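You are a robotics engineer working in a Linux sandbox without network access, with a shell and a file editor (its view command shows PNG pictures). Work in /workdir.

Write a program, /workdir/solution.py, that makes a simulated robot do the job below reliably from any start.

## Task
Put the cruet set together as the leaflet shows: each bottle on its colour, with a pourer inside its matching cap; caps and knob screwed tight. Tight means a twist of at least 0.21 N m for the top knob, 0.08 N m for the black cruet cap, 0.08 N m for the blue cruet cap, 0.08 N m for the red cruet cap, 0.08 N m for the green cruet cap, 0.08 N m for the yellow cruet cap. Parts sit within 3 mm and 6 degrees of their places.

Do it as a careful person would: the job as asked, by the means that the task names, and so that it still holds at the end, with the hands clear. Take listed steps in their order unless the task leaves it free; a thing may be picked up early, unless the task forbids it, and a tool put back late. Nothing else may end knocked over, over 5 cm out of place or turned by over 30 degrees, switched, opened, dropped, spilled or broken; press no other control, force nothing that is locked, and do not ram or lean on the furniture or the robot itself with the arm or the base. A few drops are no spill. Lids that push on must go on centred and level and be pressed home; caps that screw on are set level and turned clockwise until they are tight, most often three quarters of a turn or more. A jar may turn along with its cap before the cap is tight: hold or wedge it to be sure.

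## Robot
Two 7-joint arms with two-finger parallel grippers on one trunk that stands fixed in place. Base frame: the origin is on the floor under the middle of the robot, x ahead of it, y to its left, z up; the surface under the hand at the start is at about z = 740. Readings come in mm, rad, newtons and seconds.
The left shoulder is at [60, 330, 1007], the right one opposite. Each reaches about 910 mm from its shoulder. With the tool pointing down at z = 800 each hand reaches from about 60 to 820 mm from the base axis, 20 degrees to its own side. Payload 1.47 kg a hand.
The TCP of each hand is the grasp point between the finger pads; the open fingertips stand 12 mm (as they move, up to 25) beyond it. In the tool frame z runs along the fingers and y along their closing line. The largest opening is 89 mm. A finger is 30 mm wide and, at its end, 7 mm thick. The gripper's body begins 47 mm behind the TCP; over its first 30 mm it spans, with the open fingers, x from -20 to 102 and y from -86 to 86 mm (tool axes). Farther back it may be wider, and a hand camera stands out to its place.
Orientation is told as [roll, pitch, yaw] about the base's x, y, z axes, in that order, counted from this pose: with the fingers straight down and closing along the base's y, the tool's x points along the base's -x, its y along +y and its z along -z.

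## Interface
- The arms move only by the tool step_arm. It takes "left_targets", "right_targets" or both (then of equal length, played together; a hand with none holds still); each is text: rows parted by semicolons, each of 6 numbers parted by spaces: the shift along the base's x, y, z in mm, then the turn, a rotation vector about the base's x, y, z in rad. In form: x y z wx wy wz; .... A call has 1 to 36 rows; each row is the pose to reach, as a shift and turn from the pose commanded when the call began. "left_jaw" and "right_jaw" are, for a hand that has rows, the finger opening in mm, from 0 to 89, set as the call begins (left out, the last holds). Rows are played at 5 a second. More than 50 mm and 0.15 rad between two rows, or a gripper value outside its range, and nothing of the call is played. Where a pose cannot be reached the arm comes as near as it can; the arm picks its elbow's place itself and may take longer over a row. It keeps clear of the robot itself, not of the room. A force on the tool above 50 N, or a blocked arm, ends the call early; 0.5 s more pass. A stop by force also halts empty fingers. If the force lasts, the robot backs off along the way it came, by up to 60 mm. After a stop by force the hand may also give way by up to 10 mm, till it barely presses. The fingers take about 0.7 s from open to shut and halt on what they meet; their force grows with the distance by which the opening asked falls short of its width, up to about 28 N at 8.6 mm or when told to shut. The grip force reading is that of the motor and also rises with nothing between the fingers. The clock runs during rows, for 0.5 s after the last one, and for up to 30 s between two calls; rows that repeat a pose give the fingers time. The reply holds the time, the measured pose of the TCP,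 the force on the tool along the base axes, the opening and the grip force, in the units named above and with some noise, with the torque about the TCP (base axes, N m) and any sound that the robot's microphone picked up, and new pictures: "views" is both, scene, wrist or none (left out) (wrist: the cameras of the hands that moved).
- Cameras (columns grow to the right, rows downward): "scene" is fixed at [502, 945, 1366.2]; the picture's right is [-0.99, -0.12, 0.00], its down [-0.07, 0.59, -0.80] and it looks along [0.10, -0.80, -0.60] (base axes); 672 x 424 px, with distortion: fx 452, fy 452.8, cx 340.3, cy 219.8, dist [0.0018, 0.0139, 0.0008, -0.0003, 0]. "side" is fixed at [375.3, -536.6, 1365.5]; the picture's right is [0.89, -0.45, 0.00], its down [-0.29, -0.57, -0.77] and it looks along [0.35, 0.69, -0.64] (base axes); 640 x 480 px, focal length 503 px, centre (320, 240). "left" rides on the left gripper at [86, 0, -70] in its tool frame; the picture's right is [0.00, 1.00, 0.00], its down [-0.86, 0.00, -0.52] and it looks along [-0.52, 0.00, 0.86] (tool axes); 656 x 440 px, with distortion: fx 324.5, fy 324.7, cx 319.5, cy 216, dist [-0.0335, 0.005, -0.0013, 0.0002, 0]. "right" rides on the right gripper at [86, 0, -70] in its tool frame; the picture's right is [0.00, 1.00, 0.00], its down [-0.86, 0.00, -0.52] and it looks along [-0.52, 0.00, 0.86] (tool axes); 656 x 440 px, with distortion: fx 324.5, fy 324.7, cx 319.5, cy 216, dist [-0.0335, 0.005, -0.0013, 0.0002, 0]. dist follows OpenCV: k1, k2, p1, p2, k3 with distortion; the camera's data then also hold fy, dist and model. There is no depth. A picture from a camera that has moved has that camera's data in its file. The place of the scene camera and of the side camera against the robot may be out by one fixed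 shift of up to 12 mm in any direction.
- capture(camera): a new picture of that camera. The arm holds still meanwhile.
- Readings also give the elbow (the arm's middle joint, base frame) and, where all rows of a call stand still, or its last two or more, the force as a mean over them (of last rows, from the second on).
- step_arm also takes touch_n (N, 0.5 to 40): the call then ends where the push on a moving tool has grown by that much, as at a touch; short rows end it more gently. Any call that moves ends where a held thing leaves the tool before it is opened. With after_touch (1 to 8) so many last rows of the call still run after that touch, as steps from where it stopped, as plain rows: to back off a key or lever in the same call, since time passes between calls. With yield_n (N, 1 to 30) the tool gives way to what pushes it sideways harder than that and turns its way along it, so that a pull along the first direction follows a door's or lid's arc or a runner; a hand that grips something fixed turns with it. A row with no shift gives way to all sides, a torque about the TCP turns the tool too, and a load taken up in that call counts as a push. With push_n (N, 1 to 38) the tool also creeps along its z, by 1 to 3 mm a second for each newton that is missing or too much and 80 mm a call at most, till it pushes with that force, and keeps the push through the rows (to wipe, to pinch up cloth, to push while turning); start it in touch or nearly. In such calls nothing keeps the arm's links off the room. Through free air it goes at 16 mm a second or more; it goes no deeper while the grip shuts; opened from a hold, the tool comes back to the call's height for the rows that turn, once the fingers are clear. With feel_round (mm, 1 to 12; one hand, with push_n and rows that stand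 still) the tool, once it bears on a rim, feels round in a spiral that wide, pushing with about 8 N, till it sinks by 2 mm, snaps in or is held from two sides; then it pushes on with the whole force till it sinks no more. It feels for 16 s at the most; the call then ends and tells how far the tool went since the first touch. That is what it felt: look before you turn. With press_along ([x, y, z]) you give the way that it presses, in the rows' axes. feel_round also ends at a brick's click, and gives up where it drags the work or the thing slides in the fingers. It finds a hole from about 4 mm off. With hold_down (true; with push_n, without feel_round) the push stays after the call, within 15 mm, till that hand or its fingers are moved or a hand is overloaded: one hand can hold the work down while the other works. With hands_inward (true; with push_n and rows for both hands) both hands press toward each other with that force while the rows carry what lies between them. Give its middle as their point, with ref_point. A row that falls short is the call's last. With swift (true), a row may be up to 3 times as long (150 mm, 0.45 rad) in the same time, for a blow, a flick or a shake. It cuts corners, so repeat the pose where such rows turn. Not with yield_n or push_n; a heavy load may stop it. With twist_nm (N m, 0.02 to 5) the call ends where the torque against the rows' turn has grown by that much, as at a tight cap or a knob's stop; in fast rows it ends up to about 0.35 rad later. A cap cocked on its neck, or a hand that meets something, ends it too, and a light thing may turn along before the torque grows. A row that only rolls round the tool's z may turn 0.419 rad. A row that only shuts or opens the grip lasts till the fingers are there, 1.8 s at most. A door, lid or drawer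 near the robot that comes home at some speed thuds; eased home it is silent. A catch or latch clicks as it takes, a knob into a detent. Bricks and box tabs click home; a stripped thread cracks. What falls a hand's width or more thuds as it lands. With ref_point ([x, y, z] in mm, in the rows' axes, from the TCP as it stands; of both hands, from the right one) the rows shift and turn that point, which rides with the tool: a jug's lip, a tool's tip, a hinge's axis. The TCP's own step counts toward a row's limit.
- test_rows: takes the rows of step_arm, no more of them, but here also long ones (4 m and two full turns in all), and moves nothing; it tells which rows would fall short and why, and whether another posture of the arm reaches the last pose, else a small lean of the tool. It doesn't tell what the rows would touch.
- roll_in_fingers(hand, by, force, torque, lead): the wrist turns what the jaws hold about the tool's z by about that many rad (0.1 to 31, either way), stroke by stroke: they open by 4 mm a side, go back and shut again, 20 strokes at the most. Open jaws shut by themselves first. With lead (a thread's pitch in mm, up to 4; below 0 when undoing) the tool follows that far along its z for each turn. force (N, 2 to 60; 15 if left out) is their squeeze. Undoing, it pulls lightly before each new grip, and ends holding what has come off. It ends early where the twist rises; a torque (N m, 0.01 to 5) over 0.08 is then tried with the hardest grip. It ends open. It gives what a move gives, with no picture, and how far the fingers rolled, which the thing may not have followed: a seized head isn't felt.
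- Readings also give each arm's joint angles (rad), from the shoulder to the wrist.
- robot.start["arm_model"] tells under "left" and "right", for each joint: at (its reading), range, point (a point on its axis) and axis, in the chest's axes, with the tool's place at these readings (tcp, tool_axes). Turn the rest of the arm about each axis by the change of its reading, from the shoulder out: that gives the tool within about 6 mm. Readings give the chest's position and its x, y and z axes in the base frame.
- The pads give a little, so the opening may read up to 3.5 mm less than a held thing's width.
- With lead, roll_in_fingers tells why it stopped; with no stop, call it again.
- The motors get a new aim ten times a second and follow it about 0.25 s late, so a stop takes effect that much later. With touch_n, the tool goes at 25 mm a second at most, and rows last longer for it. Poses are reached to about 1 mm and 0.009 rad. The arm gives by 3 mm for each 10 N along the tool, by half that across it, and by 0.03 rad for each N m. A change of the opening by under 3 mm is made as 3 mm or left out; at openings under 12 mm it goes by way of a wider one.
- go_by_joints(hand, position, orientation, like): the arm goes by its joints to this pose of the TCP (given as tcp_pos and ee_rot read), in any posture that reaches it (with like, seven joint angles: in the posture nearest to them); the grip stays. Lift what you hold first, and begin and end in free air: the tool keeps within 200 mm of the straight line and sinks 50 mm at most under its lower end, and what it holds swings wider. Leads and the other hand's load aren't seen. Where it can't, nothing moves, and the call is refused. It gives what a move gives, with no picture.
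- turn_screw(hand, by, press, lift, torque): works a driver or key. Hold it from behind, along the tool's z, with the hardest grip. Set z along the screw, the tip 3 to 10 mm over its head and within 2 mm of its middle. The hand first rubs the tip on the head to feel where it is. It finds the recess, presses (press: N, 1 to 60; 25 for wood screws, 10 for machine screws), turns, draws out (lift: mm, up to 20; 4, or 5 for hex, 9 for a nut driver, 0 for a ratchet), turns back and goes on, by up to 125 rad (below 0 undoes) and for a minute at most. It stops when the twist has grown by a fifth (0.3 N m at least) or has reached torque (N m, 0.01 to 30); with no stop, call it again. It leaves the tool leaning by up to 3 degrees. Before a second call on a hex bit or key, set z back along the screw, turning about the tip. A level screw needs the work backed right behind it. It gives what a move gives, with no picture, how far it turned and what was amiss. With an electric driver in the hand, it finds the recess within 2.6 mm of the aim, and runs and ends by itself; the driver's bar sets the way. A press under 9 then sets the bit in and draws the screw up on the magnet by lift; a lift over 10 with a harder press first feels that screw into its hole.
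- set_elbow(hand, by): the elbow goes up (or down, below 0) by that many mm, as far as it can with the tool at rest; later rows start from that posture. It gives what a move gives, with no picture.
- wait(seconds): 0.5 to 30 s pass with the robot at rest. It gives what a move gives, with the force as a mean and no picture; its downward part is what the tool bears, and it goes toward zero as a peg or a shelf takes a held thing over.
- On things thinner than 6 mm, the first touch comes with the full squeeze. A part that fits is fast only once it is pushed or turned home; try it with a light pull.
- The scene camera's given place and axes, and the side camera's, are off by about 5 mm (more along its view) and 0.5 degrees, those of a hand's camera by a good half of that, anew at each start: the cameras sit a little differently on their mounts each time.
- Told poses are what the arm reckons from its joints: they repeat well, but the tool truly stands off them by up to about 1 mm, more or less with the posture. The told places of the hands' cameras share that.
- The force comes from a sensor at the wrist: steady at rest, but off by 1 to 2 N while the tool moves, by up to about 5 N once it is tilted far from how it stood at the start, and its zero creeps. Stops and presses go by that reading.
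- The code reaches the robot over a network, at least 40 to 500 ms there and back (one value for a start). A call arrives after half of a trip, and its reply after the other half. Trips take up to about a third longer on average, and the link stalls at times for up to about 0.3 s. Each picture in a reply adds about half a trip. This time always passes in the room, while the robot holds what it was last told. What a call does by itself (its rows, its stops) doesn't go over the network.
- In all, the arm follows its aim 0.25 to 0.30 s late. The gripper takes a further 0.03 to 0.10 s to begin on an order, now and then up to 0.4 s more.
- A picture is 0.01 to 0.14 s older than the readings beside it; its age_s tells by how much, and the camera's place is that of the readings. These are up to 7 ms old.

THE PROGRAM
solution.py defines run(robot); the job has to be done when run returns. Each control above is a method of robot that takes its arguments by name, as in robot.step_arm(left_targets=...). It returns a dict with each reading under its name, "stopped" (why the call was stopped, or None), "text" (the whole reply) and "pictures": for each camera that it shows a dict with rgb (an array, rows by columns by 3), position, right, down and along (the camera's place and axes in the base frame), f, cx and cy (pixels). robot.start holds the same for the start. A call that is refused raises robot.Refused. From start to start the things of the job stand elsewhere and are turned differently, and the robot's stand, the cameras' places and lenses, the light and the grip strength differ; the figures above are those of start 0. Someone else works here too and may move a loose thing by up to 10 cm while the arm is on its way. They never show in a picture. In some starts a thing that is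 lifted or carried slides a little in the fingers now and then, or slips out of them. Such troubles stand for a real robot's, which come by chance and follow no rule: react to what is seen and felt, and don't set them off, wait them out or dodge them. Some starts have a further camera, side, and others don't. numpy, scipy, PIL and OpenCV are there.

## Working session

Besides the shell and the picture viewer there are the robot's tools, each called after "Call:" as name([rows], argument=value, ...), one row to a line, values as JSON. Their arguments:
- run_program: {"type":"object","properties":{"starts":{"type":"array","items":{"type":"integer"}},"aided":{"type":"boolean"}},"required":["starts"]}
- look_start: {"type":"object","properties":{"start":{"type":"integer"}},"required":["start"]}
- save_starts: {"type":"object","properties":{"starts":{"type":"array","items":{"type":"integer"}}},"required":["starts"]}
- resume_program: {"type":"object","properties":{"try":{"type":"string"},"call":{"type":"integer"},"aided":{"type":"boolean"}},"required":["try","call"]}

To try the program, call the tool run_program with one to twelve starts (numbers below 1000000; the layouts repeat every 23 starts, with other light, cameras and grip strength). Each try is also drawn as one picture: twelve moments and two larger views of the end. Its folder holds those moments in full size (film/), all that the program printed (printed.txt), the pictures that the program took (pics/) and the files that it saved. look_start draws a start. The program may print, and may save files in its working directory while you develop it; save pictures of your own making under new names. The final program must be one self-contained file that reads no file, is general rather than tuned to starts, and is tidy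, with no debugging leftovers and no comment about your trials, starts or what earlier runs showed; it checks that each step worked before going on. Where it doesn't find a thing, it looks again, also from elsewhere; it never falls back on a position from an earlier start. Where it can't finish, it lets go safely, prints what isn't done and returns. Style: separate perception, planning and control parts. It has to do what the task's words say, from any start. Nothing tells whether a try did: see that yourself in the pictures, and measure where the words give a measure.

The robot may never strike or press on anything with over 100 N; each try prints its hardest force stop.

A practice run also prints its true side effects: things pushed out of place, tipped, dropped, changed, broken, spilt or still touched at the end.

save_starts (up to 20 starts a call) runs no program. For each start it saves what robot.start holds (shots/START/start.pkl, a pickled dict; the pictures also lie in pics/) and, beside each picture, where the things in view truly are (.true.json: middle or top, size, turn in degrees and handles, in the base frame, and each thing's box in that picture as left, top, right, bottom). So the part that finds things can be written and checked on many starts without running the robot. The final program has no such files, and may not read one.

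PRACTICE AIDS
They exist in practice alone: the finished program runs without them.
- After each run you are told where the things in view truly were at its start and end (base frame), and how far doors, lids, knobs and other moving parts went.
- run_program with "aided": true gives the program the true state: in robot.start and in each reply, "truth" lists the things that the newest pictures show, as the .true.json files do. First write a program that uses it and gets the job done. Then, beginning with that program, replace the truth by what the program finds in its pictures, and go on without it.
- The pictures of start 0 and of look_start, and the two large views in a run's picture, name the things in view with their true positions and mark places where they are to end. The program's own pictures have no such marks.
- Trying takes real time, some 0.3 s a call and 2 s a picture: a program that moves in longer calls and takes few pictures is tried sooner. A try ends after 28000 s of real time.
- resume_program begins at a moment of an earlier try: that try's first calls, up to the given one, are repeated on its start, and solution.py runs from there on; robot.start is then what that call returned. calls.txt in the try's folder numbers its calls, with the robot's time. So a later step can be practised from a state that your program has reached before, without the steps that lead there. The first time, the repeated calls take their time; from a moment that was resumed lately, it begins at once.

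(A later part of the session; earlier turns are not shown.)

Call:
run_program(starts=[0,1,2,3,5,8], aided=true)

```text
start 0: the program ran to its end; ended at 2039 s after 938 calls; force stops 5, the hardest at 60 N; side effects: none; picture: runs/022_start0/film.png
truly, at the start (base frame, mm): cruet stand middle [645.0, 214.0, 815.0], turned 3.0 degrees; short sleeve middle [483.0, 530.0, 768.0], turned -117.0 degrees; long sleeve middle [553.0, 571.0, 773.0], turned -62.0 degrees; ring guard middle [678.0, 412.0, 760.0], turned -87.0 degrees; black banded cruet middle [690.0, -69.0, 798.0], turned -43.0 degrees; pourer middle [456.0, -80.0, 753.0], turned -46.0 degrees; blue banded cruet middle [509.0, 32.0, 798.0], turned -87.0 degrees; pourer middle [748.0, -162.0, 763.0], turned -131.0 degrees; red banded cruet middle [683.0, 34.0, 798.0], turned 61.0 degrees; pourer middle [601.0, -48.0, 763.0], turned -7.0 degrees; green banded cruet middle [560.0, -164.0, 798.0], turned -109.0 degrees; pourer middle [797.0, -61.0, 750.0], turned 154.0 degrees; yellow banded cruet middle [606.0, 63.0, 798.0], turned -41.0 degrees; pourer middle [762.0, -102.0, 763.0], turned -141.0 degrees; top knob middle [510.0, 375.0, 763.0], turned 90.0 degrees; black cruet cap middle [441.0, -179.0, 755.0], turned -83.0 degrees
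truly, at the end (base frame, mm): cruet stand middle [423.0, 210.0, 815.0], turned -3.0 degrees; short sleeve middle [423.0, 210.0, 774.0], turned 172.0 degrees; long sleeve middle [423.0, 210.0, 845.0], turned -98.0 degrees; ring guard middle [420.0, 214.0, 802.0], turned -148.0 degrees; black banded cruet middle [420.0, 155.0, 807.0], turned -34.0 degrees; pourer middle [475.0, 176.0, 857.0], turned -24.0 degrees; blue banded cruet middle [477.0, 186.0, 807.0], turned -82.0 degrees; pourer middle [365.0, 213.0, 856.0], turned -90.0 degrees; red banded cruet middle [457.0, 253.0, 808.0], turned 107.0 degrees; pourer middle [447.0, 244.0, 856.0], turned 0.0 degrees; green banded cruet middle [391.0, 253.0, 808.0], turned -56.0 degrees; pourer middle [424.0, 165.0, 857.0], turned 29.0 degrees; yellow banded cruet middle [365.0, 199.0, 808.0], turned -45.0 degrees; pourer middle [385.0, 234.0, 854.0], turned 122.0 degrees; top knob middle [423.0, 210.0, 891.0], turned 43.0 degrees; black cruet cap middle [441.0, -179.0, 755.0], turned -83.0 degrees
Setback on trying to fit the blue bottle: the blue bottle slipped
Setback on trying to fit the pourer: left arm: stopped in row 1 (left hand): the force on the tool passed its limit at 58 N (the readings are from after the stop)
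Setback on trying to fit the pourer: left arm: stopped in row 1 (left hand): the force on the tool passed its limit at 60 N (the readings are from after the stop)
Setback on trying to fit the pourer: the pourer is not where it was
Setback on trying to fit the pourer: the pourer slipped
Setback on trying to fit the pourer: left arm: stopped in row 1 (left hand): the force on the tool passed its limit at 57 N (the readings are from after the stop)
Setback on trying to fit the pourer: left arm: stopped in row 1 (left hand): the force on the tool passed its limit at 58 N (the readings are from after the stop)
Setback on trying to fit the pourer: left arm: stopped in row 1 (left hand): the force on the tool passed its limit at 57 N (the readings are from after the stop)
Setback on trying to fit the pourer: there is no room for the hand
Setback on trying to fit the pourer: the stand is not where it was
Setback on trying to fit the pourer: the stand is not where it was
Not done: fit the pourer; fit the blue cap; fit the red cap; fit the green cap; fit the yellow cap; fit the black cap; tighten a cap; tighten a cap; tighten a cap; tighten a cap; tighten a cap

start 1: the program ran to its end; ended at 3282 s after 1364 calls; force stops 1, the hardest at 57 N; side effects: none; picture: runs/022_start1/film.png
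truly, at the start (base frame, mm): cruet stand middle [609.0, 264.0, 815.0], turned -88.0 degrees; short sleeve middle [547.0, 625.0, 758.0], turned -65.0 degrees; long sleeve middle [477.0, 590.0, 783.0], turned -110.0 degrees; ring guard middle [649.0, 495.0, 760.0], turned -90.0 degrees; black banded cruet middle [497.0, -22.0, 798.0], turned -99.0 degrees; pourer middle [528.0, -86.0, 763.0], turned 171.0 degrees; blue banded cruet middle [533.0, 174.0, 761.0], turned -157.0 degrees; pourer middle [571.0, 32.0, 763.0], turned -5.0 degrees; red banded cruet middle [739.0, 116.0, 798.0], turned 103.0 degrees; pourer middle [683.0, -118.0, 763.0], turned -179.0 degrees; green banded cruet middle [731.0, -19.0, 798.0], turned 73.0 degrees; pourer middle [429.0, 36.0, 750.0], turned 99.0 degrees; yellow banded cruet middle [641.0, 79.0, 798.0], turned 145.0 degrees; pourer middle [596.0, -21.0, 763.0], turned -54.0 degrees; top knob middle [510.0, 425.0, 763.0], turned 90.0 degrees; black cruet cap middle [555.0, -133.0, 766.0], turned 90.0 degrees
truly, at the end (base frame, mm): cruet stand middle [394.0, 294.0, 815.0], turned -139.0 degrees; short sleeve middle [394.0, 294.0, 774.0], turned -158.0 degrees; long sleeve middle [394.0, 294.0, 845.0], turned 164.0 degrees; ring guard middle [390.0, 298.0, 802.0], turned -139.0 degrees; black banded cruet middle [356.0, 336.0, 804.0], turned -144.0 degrees; pourer middle [400.0, 234.0, 855.0], turned 115.0 degrees; blue banded cruet middle [343.0, 273.0, 807.0], turned -39.0 degrees; pourer middle [353.0, 280.0, 856.0], turned -32.0 degrees; red banded cruet middle [399.0, 235.0, 804.0], turned 50.0 degrees; green banded cruet middle [452.0, 282.0, 804.0], turned 43.0 degrees; pourer middle [356.0, 336.0, 855.0], turned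 74.0 degrees; yellow banded cruet middle [424.0, 344.0, 804.0], turned 98.0 degrees; top knob middle [394.0, 294.0, 891.0], turned -2.0 degrees; black cruet cap middle [356.0, 336.0, 857.0], turned 71.0 degrees; blue cruet cap middle [401.0, 11.0, 756.0], turned 104.0 degrees; red cruet cap middle [370.0, -110.0, 756.0], turned 130.0 degrees
Setback on trying to fit the blue bottle: the blue bottle is not where it was
Setback on trying to fit the blue bottle: the blue bottle is not where it was
Setback on trying to fit the pourer: the left hand shut to 0 mm instead of 11 mm
Setback on trying to fit the pourer: the pourer is not in its seat
Setback on trying to fit the pourer: left arm: stopped in row 1 (left hand): the force on the tool passed its limit at 57 N (the readings are from after the stop)
Setback on trying to fit the blue cap: the blue cap did not go in
Setback on trying to fit the red cap: the red cap did not go in
Setback on trying to tighten a cap: the left hand shut to 12 mm instead of 31 mm
Setback on trying to tighten a cap: the left hand shut to 12 mm instead of 31 mm
Setback on trying to tighten a cap: the left hand shut to 12 mm instead of 31 mm
Setback on trying to tighten a cap: the left hand shut to 12 mm instead of 31 mm
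Setback on trying to tighten a cap: the left hand shut to 12 mm instead of 31 mm
Setback on trying to tighten a cap: the left hand shut to 11 mm instead of 31 mm
Not done: tighten a cap; tighten a cap; tighten a cap; tighten a cap; tighten a cap

start 2: the program ran to its end; ended at 2733 s after 1354 calls; force stops 4, the hardest at 50 N; side effects: none; picture: runs/022_start2/film.png
truly, at the start (base frame, mm): cruet stand middle [593.0, 252.0, 815.0], turned -93.0 degrees; short sleeve middle [455.0, 640.0, 758.0], turned -13.0 degrees; long sleeve middle [534.0, 625.0, 773.0], turned 49.0 degrees; ring guard middle [667.0, 568.0, 760.0], turned 180.0 degrees; black banded cruet middle [665.0, 5.0, 798.0], turned -90.0 degrees; pourer middle [805.0, -3.0, 750.0], turned -69.0 degrees; blue banded cruet middle [542.0, 76.0, 798.0], turned 77.0 degrees; pourer middle [434.0, -30.0, 750.0], turned 146.0 degrees; red banded cruet middle [739.0, 191.0, 788.0], turned -148.0 degrees; pourer middle [636.0, -48.0, 763.0], turned -34.0 degrees; green banded cruet middle [565.0, 5.0, 798.0], turned -90.0 degrees; pourer middle [722.0, -19.0, 763.0], turned -59.0 degrees; yellow banded cruet middle [624.0, 108.0, 798.0], turned -58.0 degrees; pourer middle [710.0, -67.0, 763.0], turned 92.0 degrees; top knob middle [510.0, 425.0, 763.0], turned 90.0 degrees; black cruet cap middle [441.0, -135.0, 755.0], turned 96.0 degrees
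truly, at the end (base frame, mm): cruet stand middle [417.0, 259.0, 815.0], turned -67.0 degrees; short sleeve middle [417.0, 259.0, 774.0], turned -36.0 degrees; long sleeve middle [417.0, 259.0, 845.0], turned 28.0 degrees; ring guard middle [420.0, 264.0, 802.0], turned 149.0 degrees; black banded cruet middle [365.0, 236.0, 804.0], turned -72.0 degrees; pourer middle [365.0, 236.0, 855.0], turned -157.0 degrees; blue banded cruet middle [423.0, 202.0, 804.0], turned -5.0 degrees; red banded cruet middle [474.0, 247.0, 804.0], turned -111.0 degrees; green banded cruet middle [448.0, 309.0, 804.0], turned -46.0 degrees; pourer middle [474.0, 247.0, 855.0], turned -9.0 degrees; yellow banded cruet middle [380.0, 302.0, 804.0], turned 1.0 degrees; pourer middle [448.0, 309.0, 855.0], turned 144.0 degrees; top knob middle [417.0, 259.0, 891.0], turned 77.0 degrees; black cruet cap middle [365.0, 236.0, 857.0], turned 156.0 degrees; blue cruet cap middle [423.0, 202.0, 857.0], turned 169.0 degrees; red cruet cap middle [474.0, 247.0, 857.0], turned 95.0 degrees
Setback on trying to set the stand up: the stand slipped
Setback on trying to fit the blue bottle: the blue bottle did not go in
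Setback on trying to fit the blue bottle: the blue bottle did not go in
Setback on trying to fit the blue bottle: the blue bottle did not go in
The cruet set is assembled.

start 3: the program ran to its end; ended at 2096 s after 1009 calls; force stops 0; side effects: none; picture: runs/022_start3/film.png
truly, at the start (base frame, mm): cruet stand middle [591.0, 204.0, 815.0], turned -91.0 degrees; short sleeve middle [563.0, 588.0, 749.0], turned -1.0 degrees; long sleeve middle [529.0, 570.0, 773.0], turned 149.0 degrees; ring guard middle [667.0, 408.0, 760.0], turned -6.0 degrees; black banded cruet middle [713.0, -63.0, 798.0], turned -23.0 degrees; pourer middle [696.0, -8.0, 763.0], turned -139.0 degrees; blue banded cruet middle [515.0, 30.0, 798.0], turned -90.0 degrees; pourer middle [517.0, -53.0, 763.0], turned 90.0 degrees; red banded cruet middle [726.0, 95.0, 788.0], turned -91.0 degrees; pourer middle [609.0, -196.0, 763.0], turned -4.0 degrees; green banded cruet middle [568.0, -55.0, 798.0], turned 108.0 degrees; pourer middle [675.0, -120.0, 763.0], turned -90.0 degrees; yellow banded cruet middle [649.0, 66.0, 798.0], turned -1.0 degrees; pourer middle [623.0, -73.0, 763.0], turned 85.0 degrees; top knob middle [533.0, 372.0, 763.0], turned -172.0 degrees; black cruet cap middle [555.0, -183.0, 766.0], turned 90.0 degrees
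truly, at the end (base frame, mm): cruet stand middle [400.0, 206.0, 815.0], turned -67.0 degrees; short sleeve middle [400.0, 205.0, 774.0], turned 112.0 degrees; long sleeve middle [400.0, 206.0, 845.0], turned 126.0 degrees; ring guard middle [401.0, 200.0, 802.0], turned 6.0 degrees; black banded cruet middle [348.0, 183.0, 804.0], turned 51.0 degrees; pourer middle [431.0, 257.0, 855.0], turned -86.0 degrees; blue banded cruet middle [406.0, 148.0, 804.0], turned -97.0 degrees; pourer middle [406.0, 148.0, 855.0], turned 89.0 degrees; red banded cruet middle [458.0, 193.0, 804.0], turned -87.0 degrees; pourer middle [349.0, 183.0, 855.0], turned 63.0 degrees; green banded cruet middle [430.0, 257.0, 804.0], turned 141.0 degrees; pourer middle [361.0, 249.0, 855.0], turned -23.0 degrees; yellow banded cruet middle [361.0, 249.0, 804.0], turned 17.0 degrees; pourer middle [458.0, 192.0, 855.0], turned 92.0 degrees; top knob middle [400.0, 206.0, 891.0], turned 178.0 degrees; black cruet cap middle [348.0, 183.0, 857.0], turned 167.0 degrees
The cruet set is assembled.

start 5: the program ran to its end; ended at 2377 s after 1170 calls; force stops 1, the hardest at 54 N; side effects: none; picture: runs/022_start5/film.png
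truly, at the start (base frame, mm): cruet stand middle [608.0, 261.0, 815.0], turned -5.0 degrees; short sleeve middle [505.0, 508.0, 768.0], turned -41.0 degrees; long sleeve middle [569.0, 635.0, 773.0], turned -96.0 degrees; ring guard middle [634.0, 493.0, 760.0], turned 90.0 degrees; black banded cruet middle [665.0, 5.0, 798.0], turned -90.0 degrees; pourer middle [617.0, 19.0, 763.0], turned -128.0 degrees; blue banded cruet middle [553.0, 99.0, 798.0], turned -156.0 degrees; pourer middle [487.0, 31.0, 763.0], turned 155.0 degrees; red banded cruet middle [701.0, 101.0, 798.0], turned -54.0 degrees; pourer middle [723.0, 30.0, 763.0], turned -27.0 degrees; green banded cruet middle [565.0, 5.0, 798.0], turned -90.0 degrees; pourer middle [573.0, -76.0, 763.0], turned -26.0 degrees; yellow banded cruet middle [629.0, 105.0, 798.0], turned 174.0 degrees; pourer middle [761.0, 36.0, 763.0], turned -2.0 degrees; top knob middle [510.0, 425.0, 763.0], turned 90.0 degrees; black cruet cap middle [519.0, -100.0, 766.0], turned -172.0 degrees
truly, at the end (base frame, mm): cruet stand middle [400.0, 250.0, 815.0], turned -138.0 degrees; short sleeve middle [400.0, 249.0, 774.0], turned 120.0 degrees; long sleeve middle [400.0, 250.0, 845.0], turned 89.0 degrees; ring guard middle [395.0, 247.0, 802.0], turned -67.0 degrees; black banded cruet middle [361.0, 294.0, 804.0], turned 114.0 degrees; pourer middle [406.0, 192.0, 855.0], turned 117.0 degrees; blue banded cruet middle [348.0, 227.0, 804.0], turned 44.0 degrees; pourer middle [348.0, 227.0, 855.0], turned -7.0 degrees; red banded cruet middle [406.0, 192.0, 804.0], turned -180.0 degrees; pourer middle [428.0, 300.0, 855.0], turned -146.0 degrees; green banded cruet middle [455.0, 237.0, 804.0], turned 160.0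 degrees; pourer middle [455.0, 237.0, 855.0], turned -125.0 degrees; yellow banded cruet middle [428.0, 300.0, 804.0], turned 25.0 degrees; pourer middle [361.0, 294.0, 855.0], turned -169.0 degrees; top knob middle [400.0, 250.0, 891.0], turned -89.0 degrees; black cruet cap middle [361.0, 294.0, 857.0], turned 55.0 degrees
Setback on trying to set the stand up: the stand slipped
Setback on trying to fit the pourer: left arm: stopped in row 1 (left hand): the force on the tool passed its limit at 54 N (the readings are from after the stop)
Setback on trying to fit the red cap: the red cap did not go in
Setback on trying to tighten a cap: the left hand shut to 11 mm instead of 31 mm
Setback on trying to tighten a cap: the left hand shut to 11 mm instead of 31 mm
Setback on trying to tighten a cap: the left hand shut to 11 mm instead of 31 mm
Setback on trying to tighten a cap: the left hand shut to 11 mm instead of 31 mm
Setback on trying to tighten a cap: the left hand shut to 11 mm instead of 31 mm
Setback on trying to tighten a cap: the left hand shut to 11 mm instead of 31 mm
Not done: tighten a cap; tighten a cap; tighten a cap

start 8: the program ran to its end; ended at 1480 s after 744 calls; force stops 5, the hardest at 54 N; side effects: none; picture: runs/022_start8/film.png
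truly, at the start (base frame, mm): cruet stand middle [585.0, 100.0, 815.0], turned -90.0 degrees; short sleeve middle [502.0, 482.0, 749.0], turned -173.0 degrees; long sleeve middle [475.0, 478.0, 773.0], turned -176.0 degrees; ring guard middle [648.0, 307.0, 760.0], turned 92.0 degrees; black banded cruet middle [665.0, -145.0, 798.0], turned -90.0 degrees; pourer middle [633.0, -231.0, 763.0], turned 58.0 degrees; blue banded cruet middle [515.0, -70.0, 798.0], turned -90.0 degrees; pourer middle [531.0, -245.0, 763.0], turned -100.0 degrees; red banded cruet middle [733.0, 34.0, 760.0], turned -5.0 degrees; pourer middle [557.0, -288.0, 763.0], turned 143.0 degrees; green banded cruet middle [591.0, -161.0, 798.0], turned -120.0 degrees; pourer middle [634.0, -297.0, 763.0], turned 6.0 degrees; yellow banded cruet middle [615.0, -70.0, 798.0], turned -90.0 degrees; pourer middle [716.0, -192.0, 763.0], turned 104.0 degrees; top knob middle [510.0, 275.0, 763.0], turned 90.0 degrees; black cruet cap middle [481.0, -133.0, 766.0], turned 77.0 degrees
truly, at the end (base frame, mm): cruet stand middle [419.0, 98.0, 815.0], turned -91.0 degrees; short sleeve middle [419.0, 98.0, 774.0], turned -119.0 degrees; long sleeve middle [420.0, 98.0, 845.0], turned 126.0 degrees; ring guard middle [424.0, 95.0, 802.0], turned 54.0 degrees; black banded cruet middle [362.0, 97.0, 804.0], turned -59.0 degrees; pourer middle [633.0, -231.0, 763.0], turned 58.0 degrees; blue banded cruet middle [400.0, 46.0, 807.0], turned -76.0 degrees; pourer middle [401.0, 54.0, 857.0], turned -43.0 degrees; red banded cruet middle [464.0, 63.0, 804.0], turned -96.0 degrees; pourer middle [369.0, -170.0, 750.0], turned -164.0 degrees; green banded cruet middle [465.0, 133.0, 804.0], turned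 -49.0 degrees; pourer middle [634.0, -297.0, 763.0], turned 6.0 degrees; yellow banded cruet middle [400.0, 152.0, 804.0], turned -40.0 degrees; pourer middle [716.0, -192.0, 763.0], turned 104.0 degrees; top knob middle [419.0, 98.0, 891.0], turned 57.0 degrees; black cruet cap middle [481.0, -133.0, 766.0], turned 77.0 degrees
Setback on trying to fit the short sleeve: the left hand shut to 0 mm instead of 18 mm
Setback on trying to fit the pourer: left arm: stopped in row 1 (left hand): the force on the tool passed its limit at 52 N (the readings are from after the stop)
Setback on trying to fit the pourer: left arm: stopped in row 1 (left hand): the force on the tool passed its limit at 54 N (the readings are from after the stop)
Setback on trying to fit the pourer: left arm: stopped in row 1 (left hand): the force on the tool passed its limit at 54 N (the readings are from after the stop)
Setback on trying to fit the pourer: the pourer did not go in
Setback on trying to fit the pourer: left arm: stopped in row 1 (left hand): the force on the tool passed its limit at 54 N (the readings are from after the stop)
Setback on trying to fit the pourer: left arm: stopped in row 1 (left hand): the force on the tool passed its limit at 52 N (the readings are from after the stop)
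Not done: fit the pourer; fit the pourer; fit the pourer; fit the pourer; fit the pourer; fit the blue cap; fit the red cap; fit the green cap; fit the yellow cap; fit the black cap; tighten a cap; tighten a cap; tighten a cap; tighten a cap; tighten a cap
```

```bash
cd /workdir && ls && wc -l src/* && cat dev/sm.py && ls runs | tail -20
```

```text
__pycache__
data
dev
pics
runs
shots
solution.py
src
start0
tmp
   126 src/00_head.py
   260 src/10_catalogue.py
   251 src/20_views.py
    68 src/25_mount.py
   260 src/30_finding.py
    70 src/35_close.py
   299 src/40_planning.py
    86 src/45_plan2.py
   117 src/50_arm.py
   140 src/55_skills.py
   451 src/60_job.py
  2128 total
#!/usr/bin/env python3
# sm.py RUN [from] : one line per step
import sys,re,glob
for f in sorted(glob.glob(f'/workdir/runs/{sys.argv[1]}/log.txt')):
    a=int(sys.argv[2]) if len(sys.argv)>2 else 0; out='\n'+f.split('/')[-2]; last=''
    for l in open(f):
        m=re.match(r'\[(\d+) \d+\] +(\S+) ?(.*)',l)
        if not m: out+='\n'+l.rstrip()[:150]; continue
        n,k,r=int(m[1]),m[2],m[3]
        if n<a: continue
        nums=lambda s:[float(x) for x in re.findall(r'-?\d+\.?\d*(?:e[-+]\d+)?',s)]
        if k=='====': out+=f' |{n} '+r.replace('FIT ','').replace('TIGHTEN ','T').replace(' sleeve','').replace(' bottle','B').replace(' cap','C').replace('pourer','P')
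        elif k=='INSPECT':
            x,y=(nums(s) for s in r.split('->'))
            d=y and ((x[0]-y[0])**2+(x[1]-y[1])**2)**.5
            out+=' I(none)' if not y else ' I(%.0f t%d %.2f)'%(d,y[3],y[5]) if d>3 or y[3]>3 or y[5]<.42 else ''
        elif k=='GRASP': out+='' if 'final' in r else ' '+r[0].upper()
        elif k=='INHAND': x=nums(r); out+=' H%.0f'%x[0] if abs(x[0])>.1 else ' h'
        elif k=='NECK': x=nums(r); out+=' N(%.1f %.1f %.2f)'%tuple(x) if x[2]<.45 or x[0]**2+x[1]**2>4 else ''
        elif k=='CHECK': x=nums(r); out+=' C(%.1f %.1f %.1f %.2f)'%tuple(x) if x[3]<.38 or x[0]**2+x[1]**2>4 or abs(x[2]-6*('knob' in r))>2.8 else ''
        elif k=='GUARD': out+=' G'+r.split()[0]
        elif k in('BORNE','PROUD','AHEAD'): out+=' %s%.2f'%(k[0],nums(r)[0]) if k!='PROUD' or abs(nums(r)[0])>.8 else ''
        elif k=='.' and ' by=' in r: out+=' e'
        elif k=='PRINT': out+=f' !!{n} '+r.split(': ',1)[-1][:90]
        elif k=='SURVEY': out+=' S%d/%d'%tuple(nums(r)[7:5:-1])
        elif k=='REFUSED': out+=f' REFUSED{n}'
        elif k=='.' and 'feel_round' in r: out+=f' FEEL{n}'
        elif k=='.' and 'heard' in r: out+=f' {n}'+re.search('heard[^\']*',r)[0][6:]
        elif k=='.' and 'fall short' in r: out+=' x'
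        elif k=='END': out+=' END '+l[1:l.index(']')]+' '+r
    print(re.sub(r' \|\d+ \w+( [LR])?(?= \|)','',re.sub(r'(\|\d+ (?:short|guard)[^|]*?) h h',r'\1 h',out).replace(' h |',' |')))
015_start5
015_start6
015_start7
015_start8
015_start9
016_start5
017_start5
018_start5
019_start5
019_start7
020_start23
020_start5
020_start7
021_start1
022_start0
022_start1
022_start2
022_start3
022_start5
022_start8
```

```bash
cd /workdir && cat src/00_head.py src/10_catalogue.py
```

```text
"""Assembles the cruet set in the order of its leaflet.

The left hand fits every part. The right hand brings far parts within its reach and holds the
work while the knob and the caps are tightened. All things are found with the hand cameras.

Parts of this file: geometry, catalogue, perception, planning, control, the job.
Lengths are in mm, angles in rad, forces in N and torques in N m; places are in the base frame.
"""
from collections import Counter
from contextlib import suppress
from copy import copy
from dataclasses import dataclass, field, replace
from functools import cached_property, lru_cache, partial
from itertools import cycle, product

import cv2
import numpy as np
from scipy import ndimage
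from scipy.spatial.transform import Rotation


class Setback(Exception):
    """A step did not work out."""


# --------------------------------------------------------------------------------------------
# Geometry
# --------------------------------------------------------------------------------------------

DEG = np.pi / 180
UP = np.array([0.0, 0.0, 1.0])
norm = np.linalg.norm


def wrap(angle, period=2 * np.pi):
    """The equivalent angle that is nearest to zero."""
    return (angle + period / 2) % period - period / 2


def unit(vector):
    return vector / (norm(vector) + 1e-12)


def across(vector, direction):
    """The part of a vector that is square to a direction."""
    return vector - direction * (vector @ direction) / (direction @ direction)


def level(heading):
    """The horizontal unit vector with this heading."""
    return np.stack([np.cos(heading), np.sin(heading), np.zeros_like(heading)], -1)


def heading_of(vector):
    return np.arctan2(vector[1], vector[0])


def turned(rotation_vector):
    return Rotation.from_rotvec(rotation_vector).as_matrix()


def tilted(heading, tilt):
    """Axes whose z is tilted from the vertical toward a heading, with y level."""
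    return turned(UP * heading) @ turned([0.0, tilt, 0.0])


def at_height(point, z):
    return np.array([point[0], point[1], z], float)


def apart(a, b):
    """Horizontal distance."""
    return np.hypot(a[0] - b[0], a[1] - b[1])


def box_distance(excess):
    """Distance from a box, negative inside, given how far a point exceeds it along each axis."""
    return norm(np.maximum(excess, 0), axis=-1) + np.minimum(excess.max(-1), 0)


def headings(period, step):
    """Headings that part a period evenly; both are given in degrees."""
    return np.arange(0, period, step) * DEG


def hand_axes(heading, lean=0.0, toward=None):
    """Tool axes: pointing down with the camera on the side of a heading, then leant toward it or toward another."""
    return turned(lean * np.cross(level(heading if toward is None else toward), UP)) @ tilted(heading, 0) * [1, -1, -1]


class Frame:
    """Something with an origin and axes."""

    def to_base(self, points):
        return self.origin + points @ self.axes.T

    def to_own(self, points):
        return (points - self.origin) @ self.axes

    def moved(self, shift=(0, 0, 0), turn=(0, 0, 0), about=None):
        about = self.middle if about is None else about
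        rotation = turned(turn)
        return replace(self, origin=about + rotation @ (self.origin - about) + shift, axes=rotation @ self.axes)

    def raised(self, by):
        return replace(self, origin=self.origin + by * UP)

    def turn_to(self, other):
        return Rotation.from_matrix(other.axes @ self.axes.T).as_rotvec()

    def carried(self, before, after):
        """Where this ends if it rides on a frame that goes from one pose to another."""
        return replace(self, origin=after.to_base(before.to_own(self.origin)), axes=after.axes @ before.axes.T @ self.axes)


@dataclass(eq=False)
class Pose(Frame):
    """A pose of a tool."""
    origin: np.ndarray
    axes: np.ndarray

    @property
    def middle(self):
        return self.origin


# --------------------------------------------------------------------------------------------
# Catalogue: the shapes of the kit and of the gripper
# --------------------------------------------------------------------------------------------

TABLE = 740.0
MAT = TABLE + 10.0
COLOURS = ("blue", "red", "green", "yellow", "black")  # anticlockwise round the stand
SLOT_RADIUS = 58.0
RING_WIDTH = 53.2
SLOT_ANGLE = 72 * DEG
SLOTS = SLOT_RADIUS * level(SLOT_ANGLE * np.arange(5))


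class Shape:
    """A part made of parallel tubes; its own z runs from its foot to its top.

    tubes: (x, y, bottom, top, outer radius, inner radius)
    rims:  (x, y, z, radius) of the circles that show as edges
    rests: the tilts at which it can lie on a flat surface
    """

    def __init__(self, name, tubes, rims, middle, rests=(0,), spacing=2.5):
        self.name, self.middle = name, middle
        self.rests = np.array(rests) * DEG
        self.tubes, self.rims = np.array(tubes, float), np.array(rims, float)
        self.height = self.tubes[:, 3].max()
        self.radius = (norm(self.tubes[:, :2], axis=1) + self.tubes[:, 4]).max()
        self.rim_points, outward = self.circles(self.rims, spacing)
        self.rim_tangents = np.cross(UP, outward)
        self.sections = np.array([(x, y, z, r) for x, y, low, high, r, _ in self.tubes if high - low > 7
                                  for z in np.linspace(low + 2, high - 2, int((high - low) / spacing) + 1)]).reshape(-1, 4)
        hoops = [(x, y, z, r) for x, y, low, high, r, _ in self.tubes
                 for z in np.linspace(low, high, int((high - low) / 9) + 2)]
        self.skin = self.circles(hoops, 5.0)[0]
        self.hulls = [self.circles([(x, y, low, r), (x, y, high, r)], r / 3)[0] for x, y, low, high, r, _ in self.tubes]

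    @staticmethod
    def circles(circles, spacing):
        """Points on circles, and the outward direction at each."""
        outward = [level(np.linspace(0, 2 * np.pi, max(10, int(2 * np.pi * c[3] / spacing)), endpoint=False))
                   for c in circles]
        return np.vstack([np.array(c[:3]) + c[3] * o for c, o in zip(circles, outward)]), np.vstack(outward)

    def hides(self, points, eye, swell):
        """Whether the shape, swollen by that much, lies between each point and the eye (own axes)."""
        x, y, low, high, outer, inner = self.tubes.T
        ray = (eye - points)[..., None]
        px, py, pz = points[..., 0, None] - x, points[..., 1, None] - y, points[..., 2, None]
        dx, dy, dz = ray[..., 0, :], ray[..., 1, :], ray[..., 2, :] + 1e-9
        a, b = np.clip((low - swell - pz) / dz, 0, 1), np.clip((high + swell - pz) / dz, 0, 1)
        first, last = np.minimum(a, b), np.maximum(a, b)
        nearest = np.clip(-(px * dx + py * dy) / (dx * dx + dy * dy + 1e-9), first, last)
        off = [np.hypot(px + t * dx, py + t * dy) for t in (nearest, first, last)]
        return ((last > first) & (off[0] < outer + swell) & (np.maximum(off[1], off[2]) > inner - swell)).any(-1)

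    def outline(self, eyes):
        """Edge points, their tangents and whether they show, for each of several eyes (own axes)."""
        eyes = eyes[:, None]
        toward = (eyes - self.sections[:, :3]) * [1, 1, 0]
        bearing = np.arctan2(toward[..., 1], toward[..., 0])
        spread = np.arccos(np.minimum(1, self.sections[:, 3] / (norm(toward, axis=-1) + 1e-9)))
        sides = [self.sections[:, :3] + self.sections[:, 3:] * level(bearing + s * spread) for s in (-1, 1)]
        points = np.concatenate([np.broadcast_to(self.rim_points, (len(eyes),) + self.rim_points.shape), *sides], 1)
        tangents = np.vstack([self.rim_tangents, np.tile(UP, (2 * len(self.sections), 1))])
        shows = ~self.hides(points, eyes, -0.7)
        shows[:, len(self.rim_points):] &= np.tile(spread > 0.5, 2)
        return points, tangents, shows

    def distance(self, points):
        """How far each point (own axes) is from the shape, negative inside."""
        x, y, low, high, outer, inner = self.tubes.T
        off, z = np.hypot(points[..., :1] - x, points[..., 1:2] - y), points[..., 2:]
        aside = np.maximum(off - outer, np.where(inner > 0, inner - off, -np.inf))
        return box_distance(np.stack([aside, np.maximum(low - z, z - high)], -1)).min(-1)


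class Slab:
    """A flat box that lies on its own xy plane; lines: (x, y, x, y) drawn on it."""

    def __init__(self, name, size, lines=()):
        self.name, self.half, self.height, self.middle = name, np.array(size) / 2, size[2], size[2] / 2
        self.radius = norm(self.half[:2])
        x, y, _ = self.half
        sides = [(-x, -y, x, -y), (x, -y, x, y), (x, y, -x, y), (-x, y, -x, -y)]
        self.skin = self.strokes(sides, 4)[0]
        self.rim_points, self.rim_tangents = self.strokes([*sides, *lines], 9)
        self.hulls = [np.array(list(product((-x, x), (-y, y), (0, self.height))))]

    def strokes(self, lines, spacing):
        ends = np.insert(np.array(lines, float).reshape(-1, 2, 2), 2, self.height, axis=2)
        points = [np.linspace(a, b, int(norm(b - a) / spacing), endpoint=False) for a, b in ends]
        return np.vstack(points), np.vstack([np.tile((b - a) / norm(b - a), (len(p), 1)) for p, (a, b) in zip(points, ends)])

    def hides(self, points, eye, swell):
        start, ray = points - self.middle * UP, eye - points + 1e-9
        a, b = (-self.half - swell - start) / ray, (self.half + swell - start) / ray
        return np.maximum(np.minimum(a, b).max(-1), 0.01) < np.maximum(a, b).min(-1)

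    def outline(self, eyes):
        points = np.broadcast_to(self.rim_points, (len(eyes),) + self.rim_points.shape)
        return points, self.rim_tangents, np.ones(points.shape[:2], bool)

    def distance(self, points):
        return box_distance(abs(points - self.middle * UP) - self.half)


class Wedge(Slab):
    """A leaning board with a solid prop behind it."""

    def __init__(self, name, size, lean, lines):
        super().__init__(name, (*size, size[0] * np.sin(2 * lean) / 2), lines)
        x, y, _ = self.half
        self.lean = lean
        up = np.array([np.sin(lean), 0, np.cos(lean)])
        strips = [np.array(list(product((s, s + x / 12), (-y, y), [self.height]))) for s in np.arange(-12, 12) * x / 12]
        self.hulls = [np.vstack([strip, strip - np.outer((strip - strips[0][0]) @ up, up)]) for strip in strips]


def on_axis(*rows):
    return [(0, 0, *row) for row in rows]


def on_slots(*rows):
    return [(x, y, *row) for x, y, _ in SLOTS for row in rows]


def sleeve_shape(name, length):
    return Shape(name, on_axis((0, length, 8.85, 0)),
                 on_axis((0, 8.85), (length, 8.85), (0, 4.4), (length, 4.4)), length / 2, (0, 90))


STAND = Shape("stand", on_axis((0, 14.7, 92.3, 0), (14.7, 16, 91, 0), (16, 150, 4, 0)) + on_slots((16, 23.2, 28.1, 22.1)),
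              on_axis((14.3, 91.9)) + on_slots((16.8, 28), (23, 27.8), (21.3, 22.3), (16.6, 22.3)), 16, spacing=5)
GUARD = Shape("guard", on_axis((0, 20, 11.9, 0)) + on_slots((0, 4.6, 26.6, 23.4)),
              on_axis((20, 11.7), (20, 4.3)) + on_slots((0, 26.4), (4.5, 26.5), (4.4, 23.5), (1.5, 23.6)), 4, spacing=5)
SHORT_SLEEVE = sleeve_shape("short sleeve", 36)
LONG_SLEEVE = sleeve_shape("long sleeve", 66)
SLEEVES = (SHORT_SLEEVE, LONG_SLEEVE)
KNOB = Shape("knob", on_axis((0, 23.4, 15.9, 0), (23.4, 26, 14.3, 0)),
             on_axis((0.3, 15.7), (23, 16), (26, 14.2), (0, 4.4)), 13, (0, 90, 180))
BOTTLE = Shape("bottle", on_axis((0, 2.3, 19.5, 0), (2.3, 72, 21, 0), (72, 78, 17, 0), (78, 97, 10.9, 0)),
               on_axis((2.7, 20.9), (44.8, 21.1), (68.2, 21.2), (97, 10.9), (96.8, 7.8)), 57, (0, 90), spacing=3)
POURER = Shape("pourer", on_axis((0, 10.6, 6.9, 0), (10.6, 13, 10.5, 0), (13, 26, 5.6, 0)),
               on_axis((0, 6.7), (12.4, 10.4), (26, 5.7), (26, 2.7)), 11.8, (0, 73, 108, 180), spacing=1.8)
CAP = Shape("cap", on_axis((0, 31, 15.5, 0), (31, 33, 14.4, 0)),
            on_axis((0.6, 15.4), (32.4, 14.5), (0, 12.5)), 16.5, (0, 90, 180))
PEG = Shape("peg", on_axis((0, 20, 3.9, 0)), on_axis((0, 3.9), (20, 3.8)), 10)
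HOLDER = Shape("holder", on_axis((0, 7.5, 11.3, 8)), on_axis((0, 11), (7.2, 11.3), (7.5, 8)), 4)
KEEP_OUT = Shape("keep-out zone", on_axis((0, 165, 170, 0)), on_axis((0, 170)), 0, spacing=50)
LEFT_MAT = Slab("left mat", (299, 230, 10))
RIGHT_MAT = Slab("right mat", (299, 289, 10))
FITTINGS = {LEFT_MAT: [(PEG, -104.5, y) for y in (0, 70)], RIGHT_MAT: [(HOLDER, x, -45.3) for x in range(-120, 121, 60)]}
LEAFLET = Wedge("leaflet", (298, 420), 60 * DEG, [(-140.5, -200, -140.5, 200), (-54, -200, -54, 200), (-140, 0, -54, 0)])


@dataclass(eq=False)
class Part(Frame):
    """A shape at a pose; origin is the middle of its foot."""
    shape: Shape
    origin: np.ndarray
    axes: np.ndarray = field(default_factory=lambda: np.eye(3))
    colour: str = ""
    score: float = 0.0

    @property
    def name(self):
        return f"{self.colour} {self.shape.name}".strip()

    @property
    def kind(self):
        return self.shape, self.colour

    @property
    def axis(self):
        return self.axes[:, 2]

    @property
    def tilt(self):
        return np.arccos(np.clip(self.axes[2, 2], -1, 1))

    @property
    def heading(self):
        """That of its axis if it lies, else that of its own x."""
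        return heading_of(self.axis if abs(self.axis[2]) < 0.9 else self.axes[:, 0])

    @property
    def middle(self):
        return self.along(self.shape.middle)

    @property
    def top(self):
        return self.along(self.shape.height)

    def along(self, z):
        return self.origin + z * self.axis

    def skin(self):
        return self.to_base(self.shape.skin)


def resting(shape, place, support, heading=0.0, tilt=0.0, colour=""):
    """The part that rests on a surface with its middle over a place."""
    axes = tilted(heading, tilt)
    drop = max((shape.middle - z) * np.cos(tilt) + tube[4] * np.sin(tilt) for tube in shape.tubes for z in tube[2:4])
    return Part(shape, at_height(place, support + drop) - shape.middle * axes[:, 2], axes, colour)


def upmost(part):
    """The same part; a sleeve, which is alike at both ends, with its upper end as its top."""
    return part.moved(turn=np.pi * part.axes[:, 1]) if part.shape in SLEEVES and part.axis[2] < -0.5 else part


# The parts at their seats on the stand, in the leaflet's order.
KIT = (Part(SHORT_SLEEVE, 16 * UP), Part(GUARD, 52 * UP), Part(LONG_SLEEVE, 72 * UP), Part(KNOB, 138 * UP),
       *(Part(BOTTLE, slot + 16 * UP, colour=colour) for slot, colour in zip(SLOTS, COLOURS)),
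       *(Part(POURER, slot + 102.4 * UP) for slot in SLOTS),
       *(Part(CAP, slot + 100.5 * UP, colour=colour) for slot, colour in zip(SLOTS, COLOURS)))
# Heights above its seat at which a part begins to enter, is past all rims, and is let go of.
WAY_IN = {SHORT_SLEEVE: (134, 128, 48), GUARD: (98, 92, 25), LONG_SLEEVE: (78, 4, 0), KNOB: (12, 9.5, 7),
          BOTTLE: (41, 3.5, 0), POURER: (10.6, 5, 0), CAP: (27, 9, 5.5)}
# The pitch of each thread, the torque that counts as tight and the torque aimed at.
THREADS = {KNOB: (1.25, 0.21, 0.31), CAP: (2.7, 0.08, 0.135)}


@lru_cache(maxsize=None)
def stand_with(parts):
    """The shape of the stand with these parts of the kit on it, less the edges of the guard, which may be turned."""
    tubes = [part.shape.tubes + np.pad(part.origin[[0, 1, 2, 2]], (0, 2)) for part in parts]
    rims = [part.shape.rims + np.pad(part.origin, (0, 1)) for part in parts if part.shape is not GUARD]
    return Shape("stand", np.vstack([STAND.tubes, *tubes]), np.vstack([STAND.rims, *rims]), STAND.middle, spacing=4)


def fingertip(opening):
    """How far the fingertips stand beyond the TCP."""
    return np.interp(opening, [20, 31, 42, 60, 75, 89], [25, 24.4, 23.3, 20.5, 16.8, 12])


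def finger_boxes(opening):
    """The fingers and their links as boxes (x, x, y, y, z, z) in tool axes."""
    half, tip = opening / 2, fingertip(opening)
    one = [(-15, 15, half, half + 7, tip - 10, tip),
           (-15, 15, half, half + 12.5, tip - 38, tip - 10),
           (-15, 15, half + 1, half + 18, tip - 48, tip - 38),
           (-15, 15, half + 1, half + 28, tip - 56, tip - 48),
           (-15, 15, 0, half + 40, tip - 64, tip - 56),
           (-15, 15, 0, max(half + 50, 62), tip - 95, tip - 64)]
    return np.array(one + [(a, b, -d, -c, e, f) for a, b, c, d, e, f in one])


# The rest of the hand: palm, body, plug, camera and wrist.
HAND_BOXES = np.array([(-22, 37, -50, 50, -70, -47), (-38, 38, -50, 50, -150, -70), (-56, -30, -18, 18, -118, -80),
                       (37, 106, -24, 24, -105, -62), (-42, 42, -42, 42, -290, -150)], float)

# Where the fingers take a part that stands or lies: height on its axis and width there.
STANDING_GRIP = {SHORT_SLEEVE: (30, 17.7), LONG_SLEEVE: (54, 17.7), GUARD: (17, 24), KNOB: (16, 31.9),
                 BOTTLE: (92, 22), POURER: (23, 11.2), CAP: (28, 31), STAND: (132, 8)}
LYING_GRIP = {SHORT_SLEEVE: (21, 17.7), LONG_SLEEVE: (38, 17.7), KNOB: (16, 31.9),
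              BOTTLE: (55, 42), POURER: (11.8, 21), CAP: (20, 31)}
```

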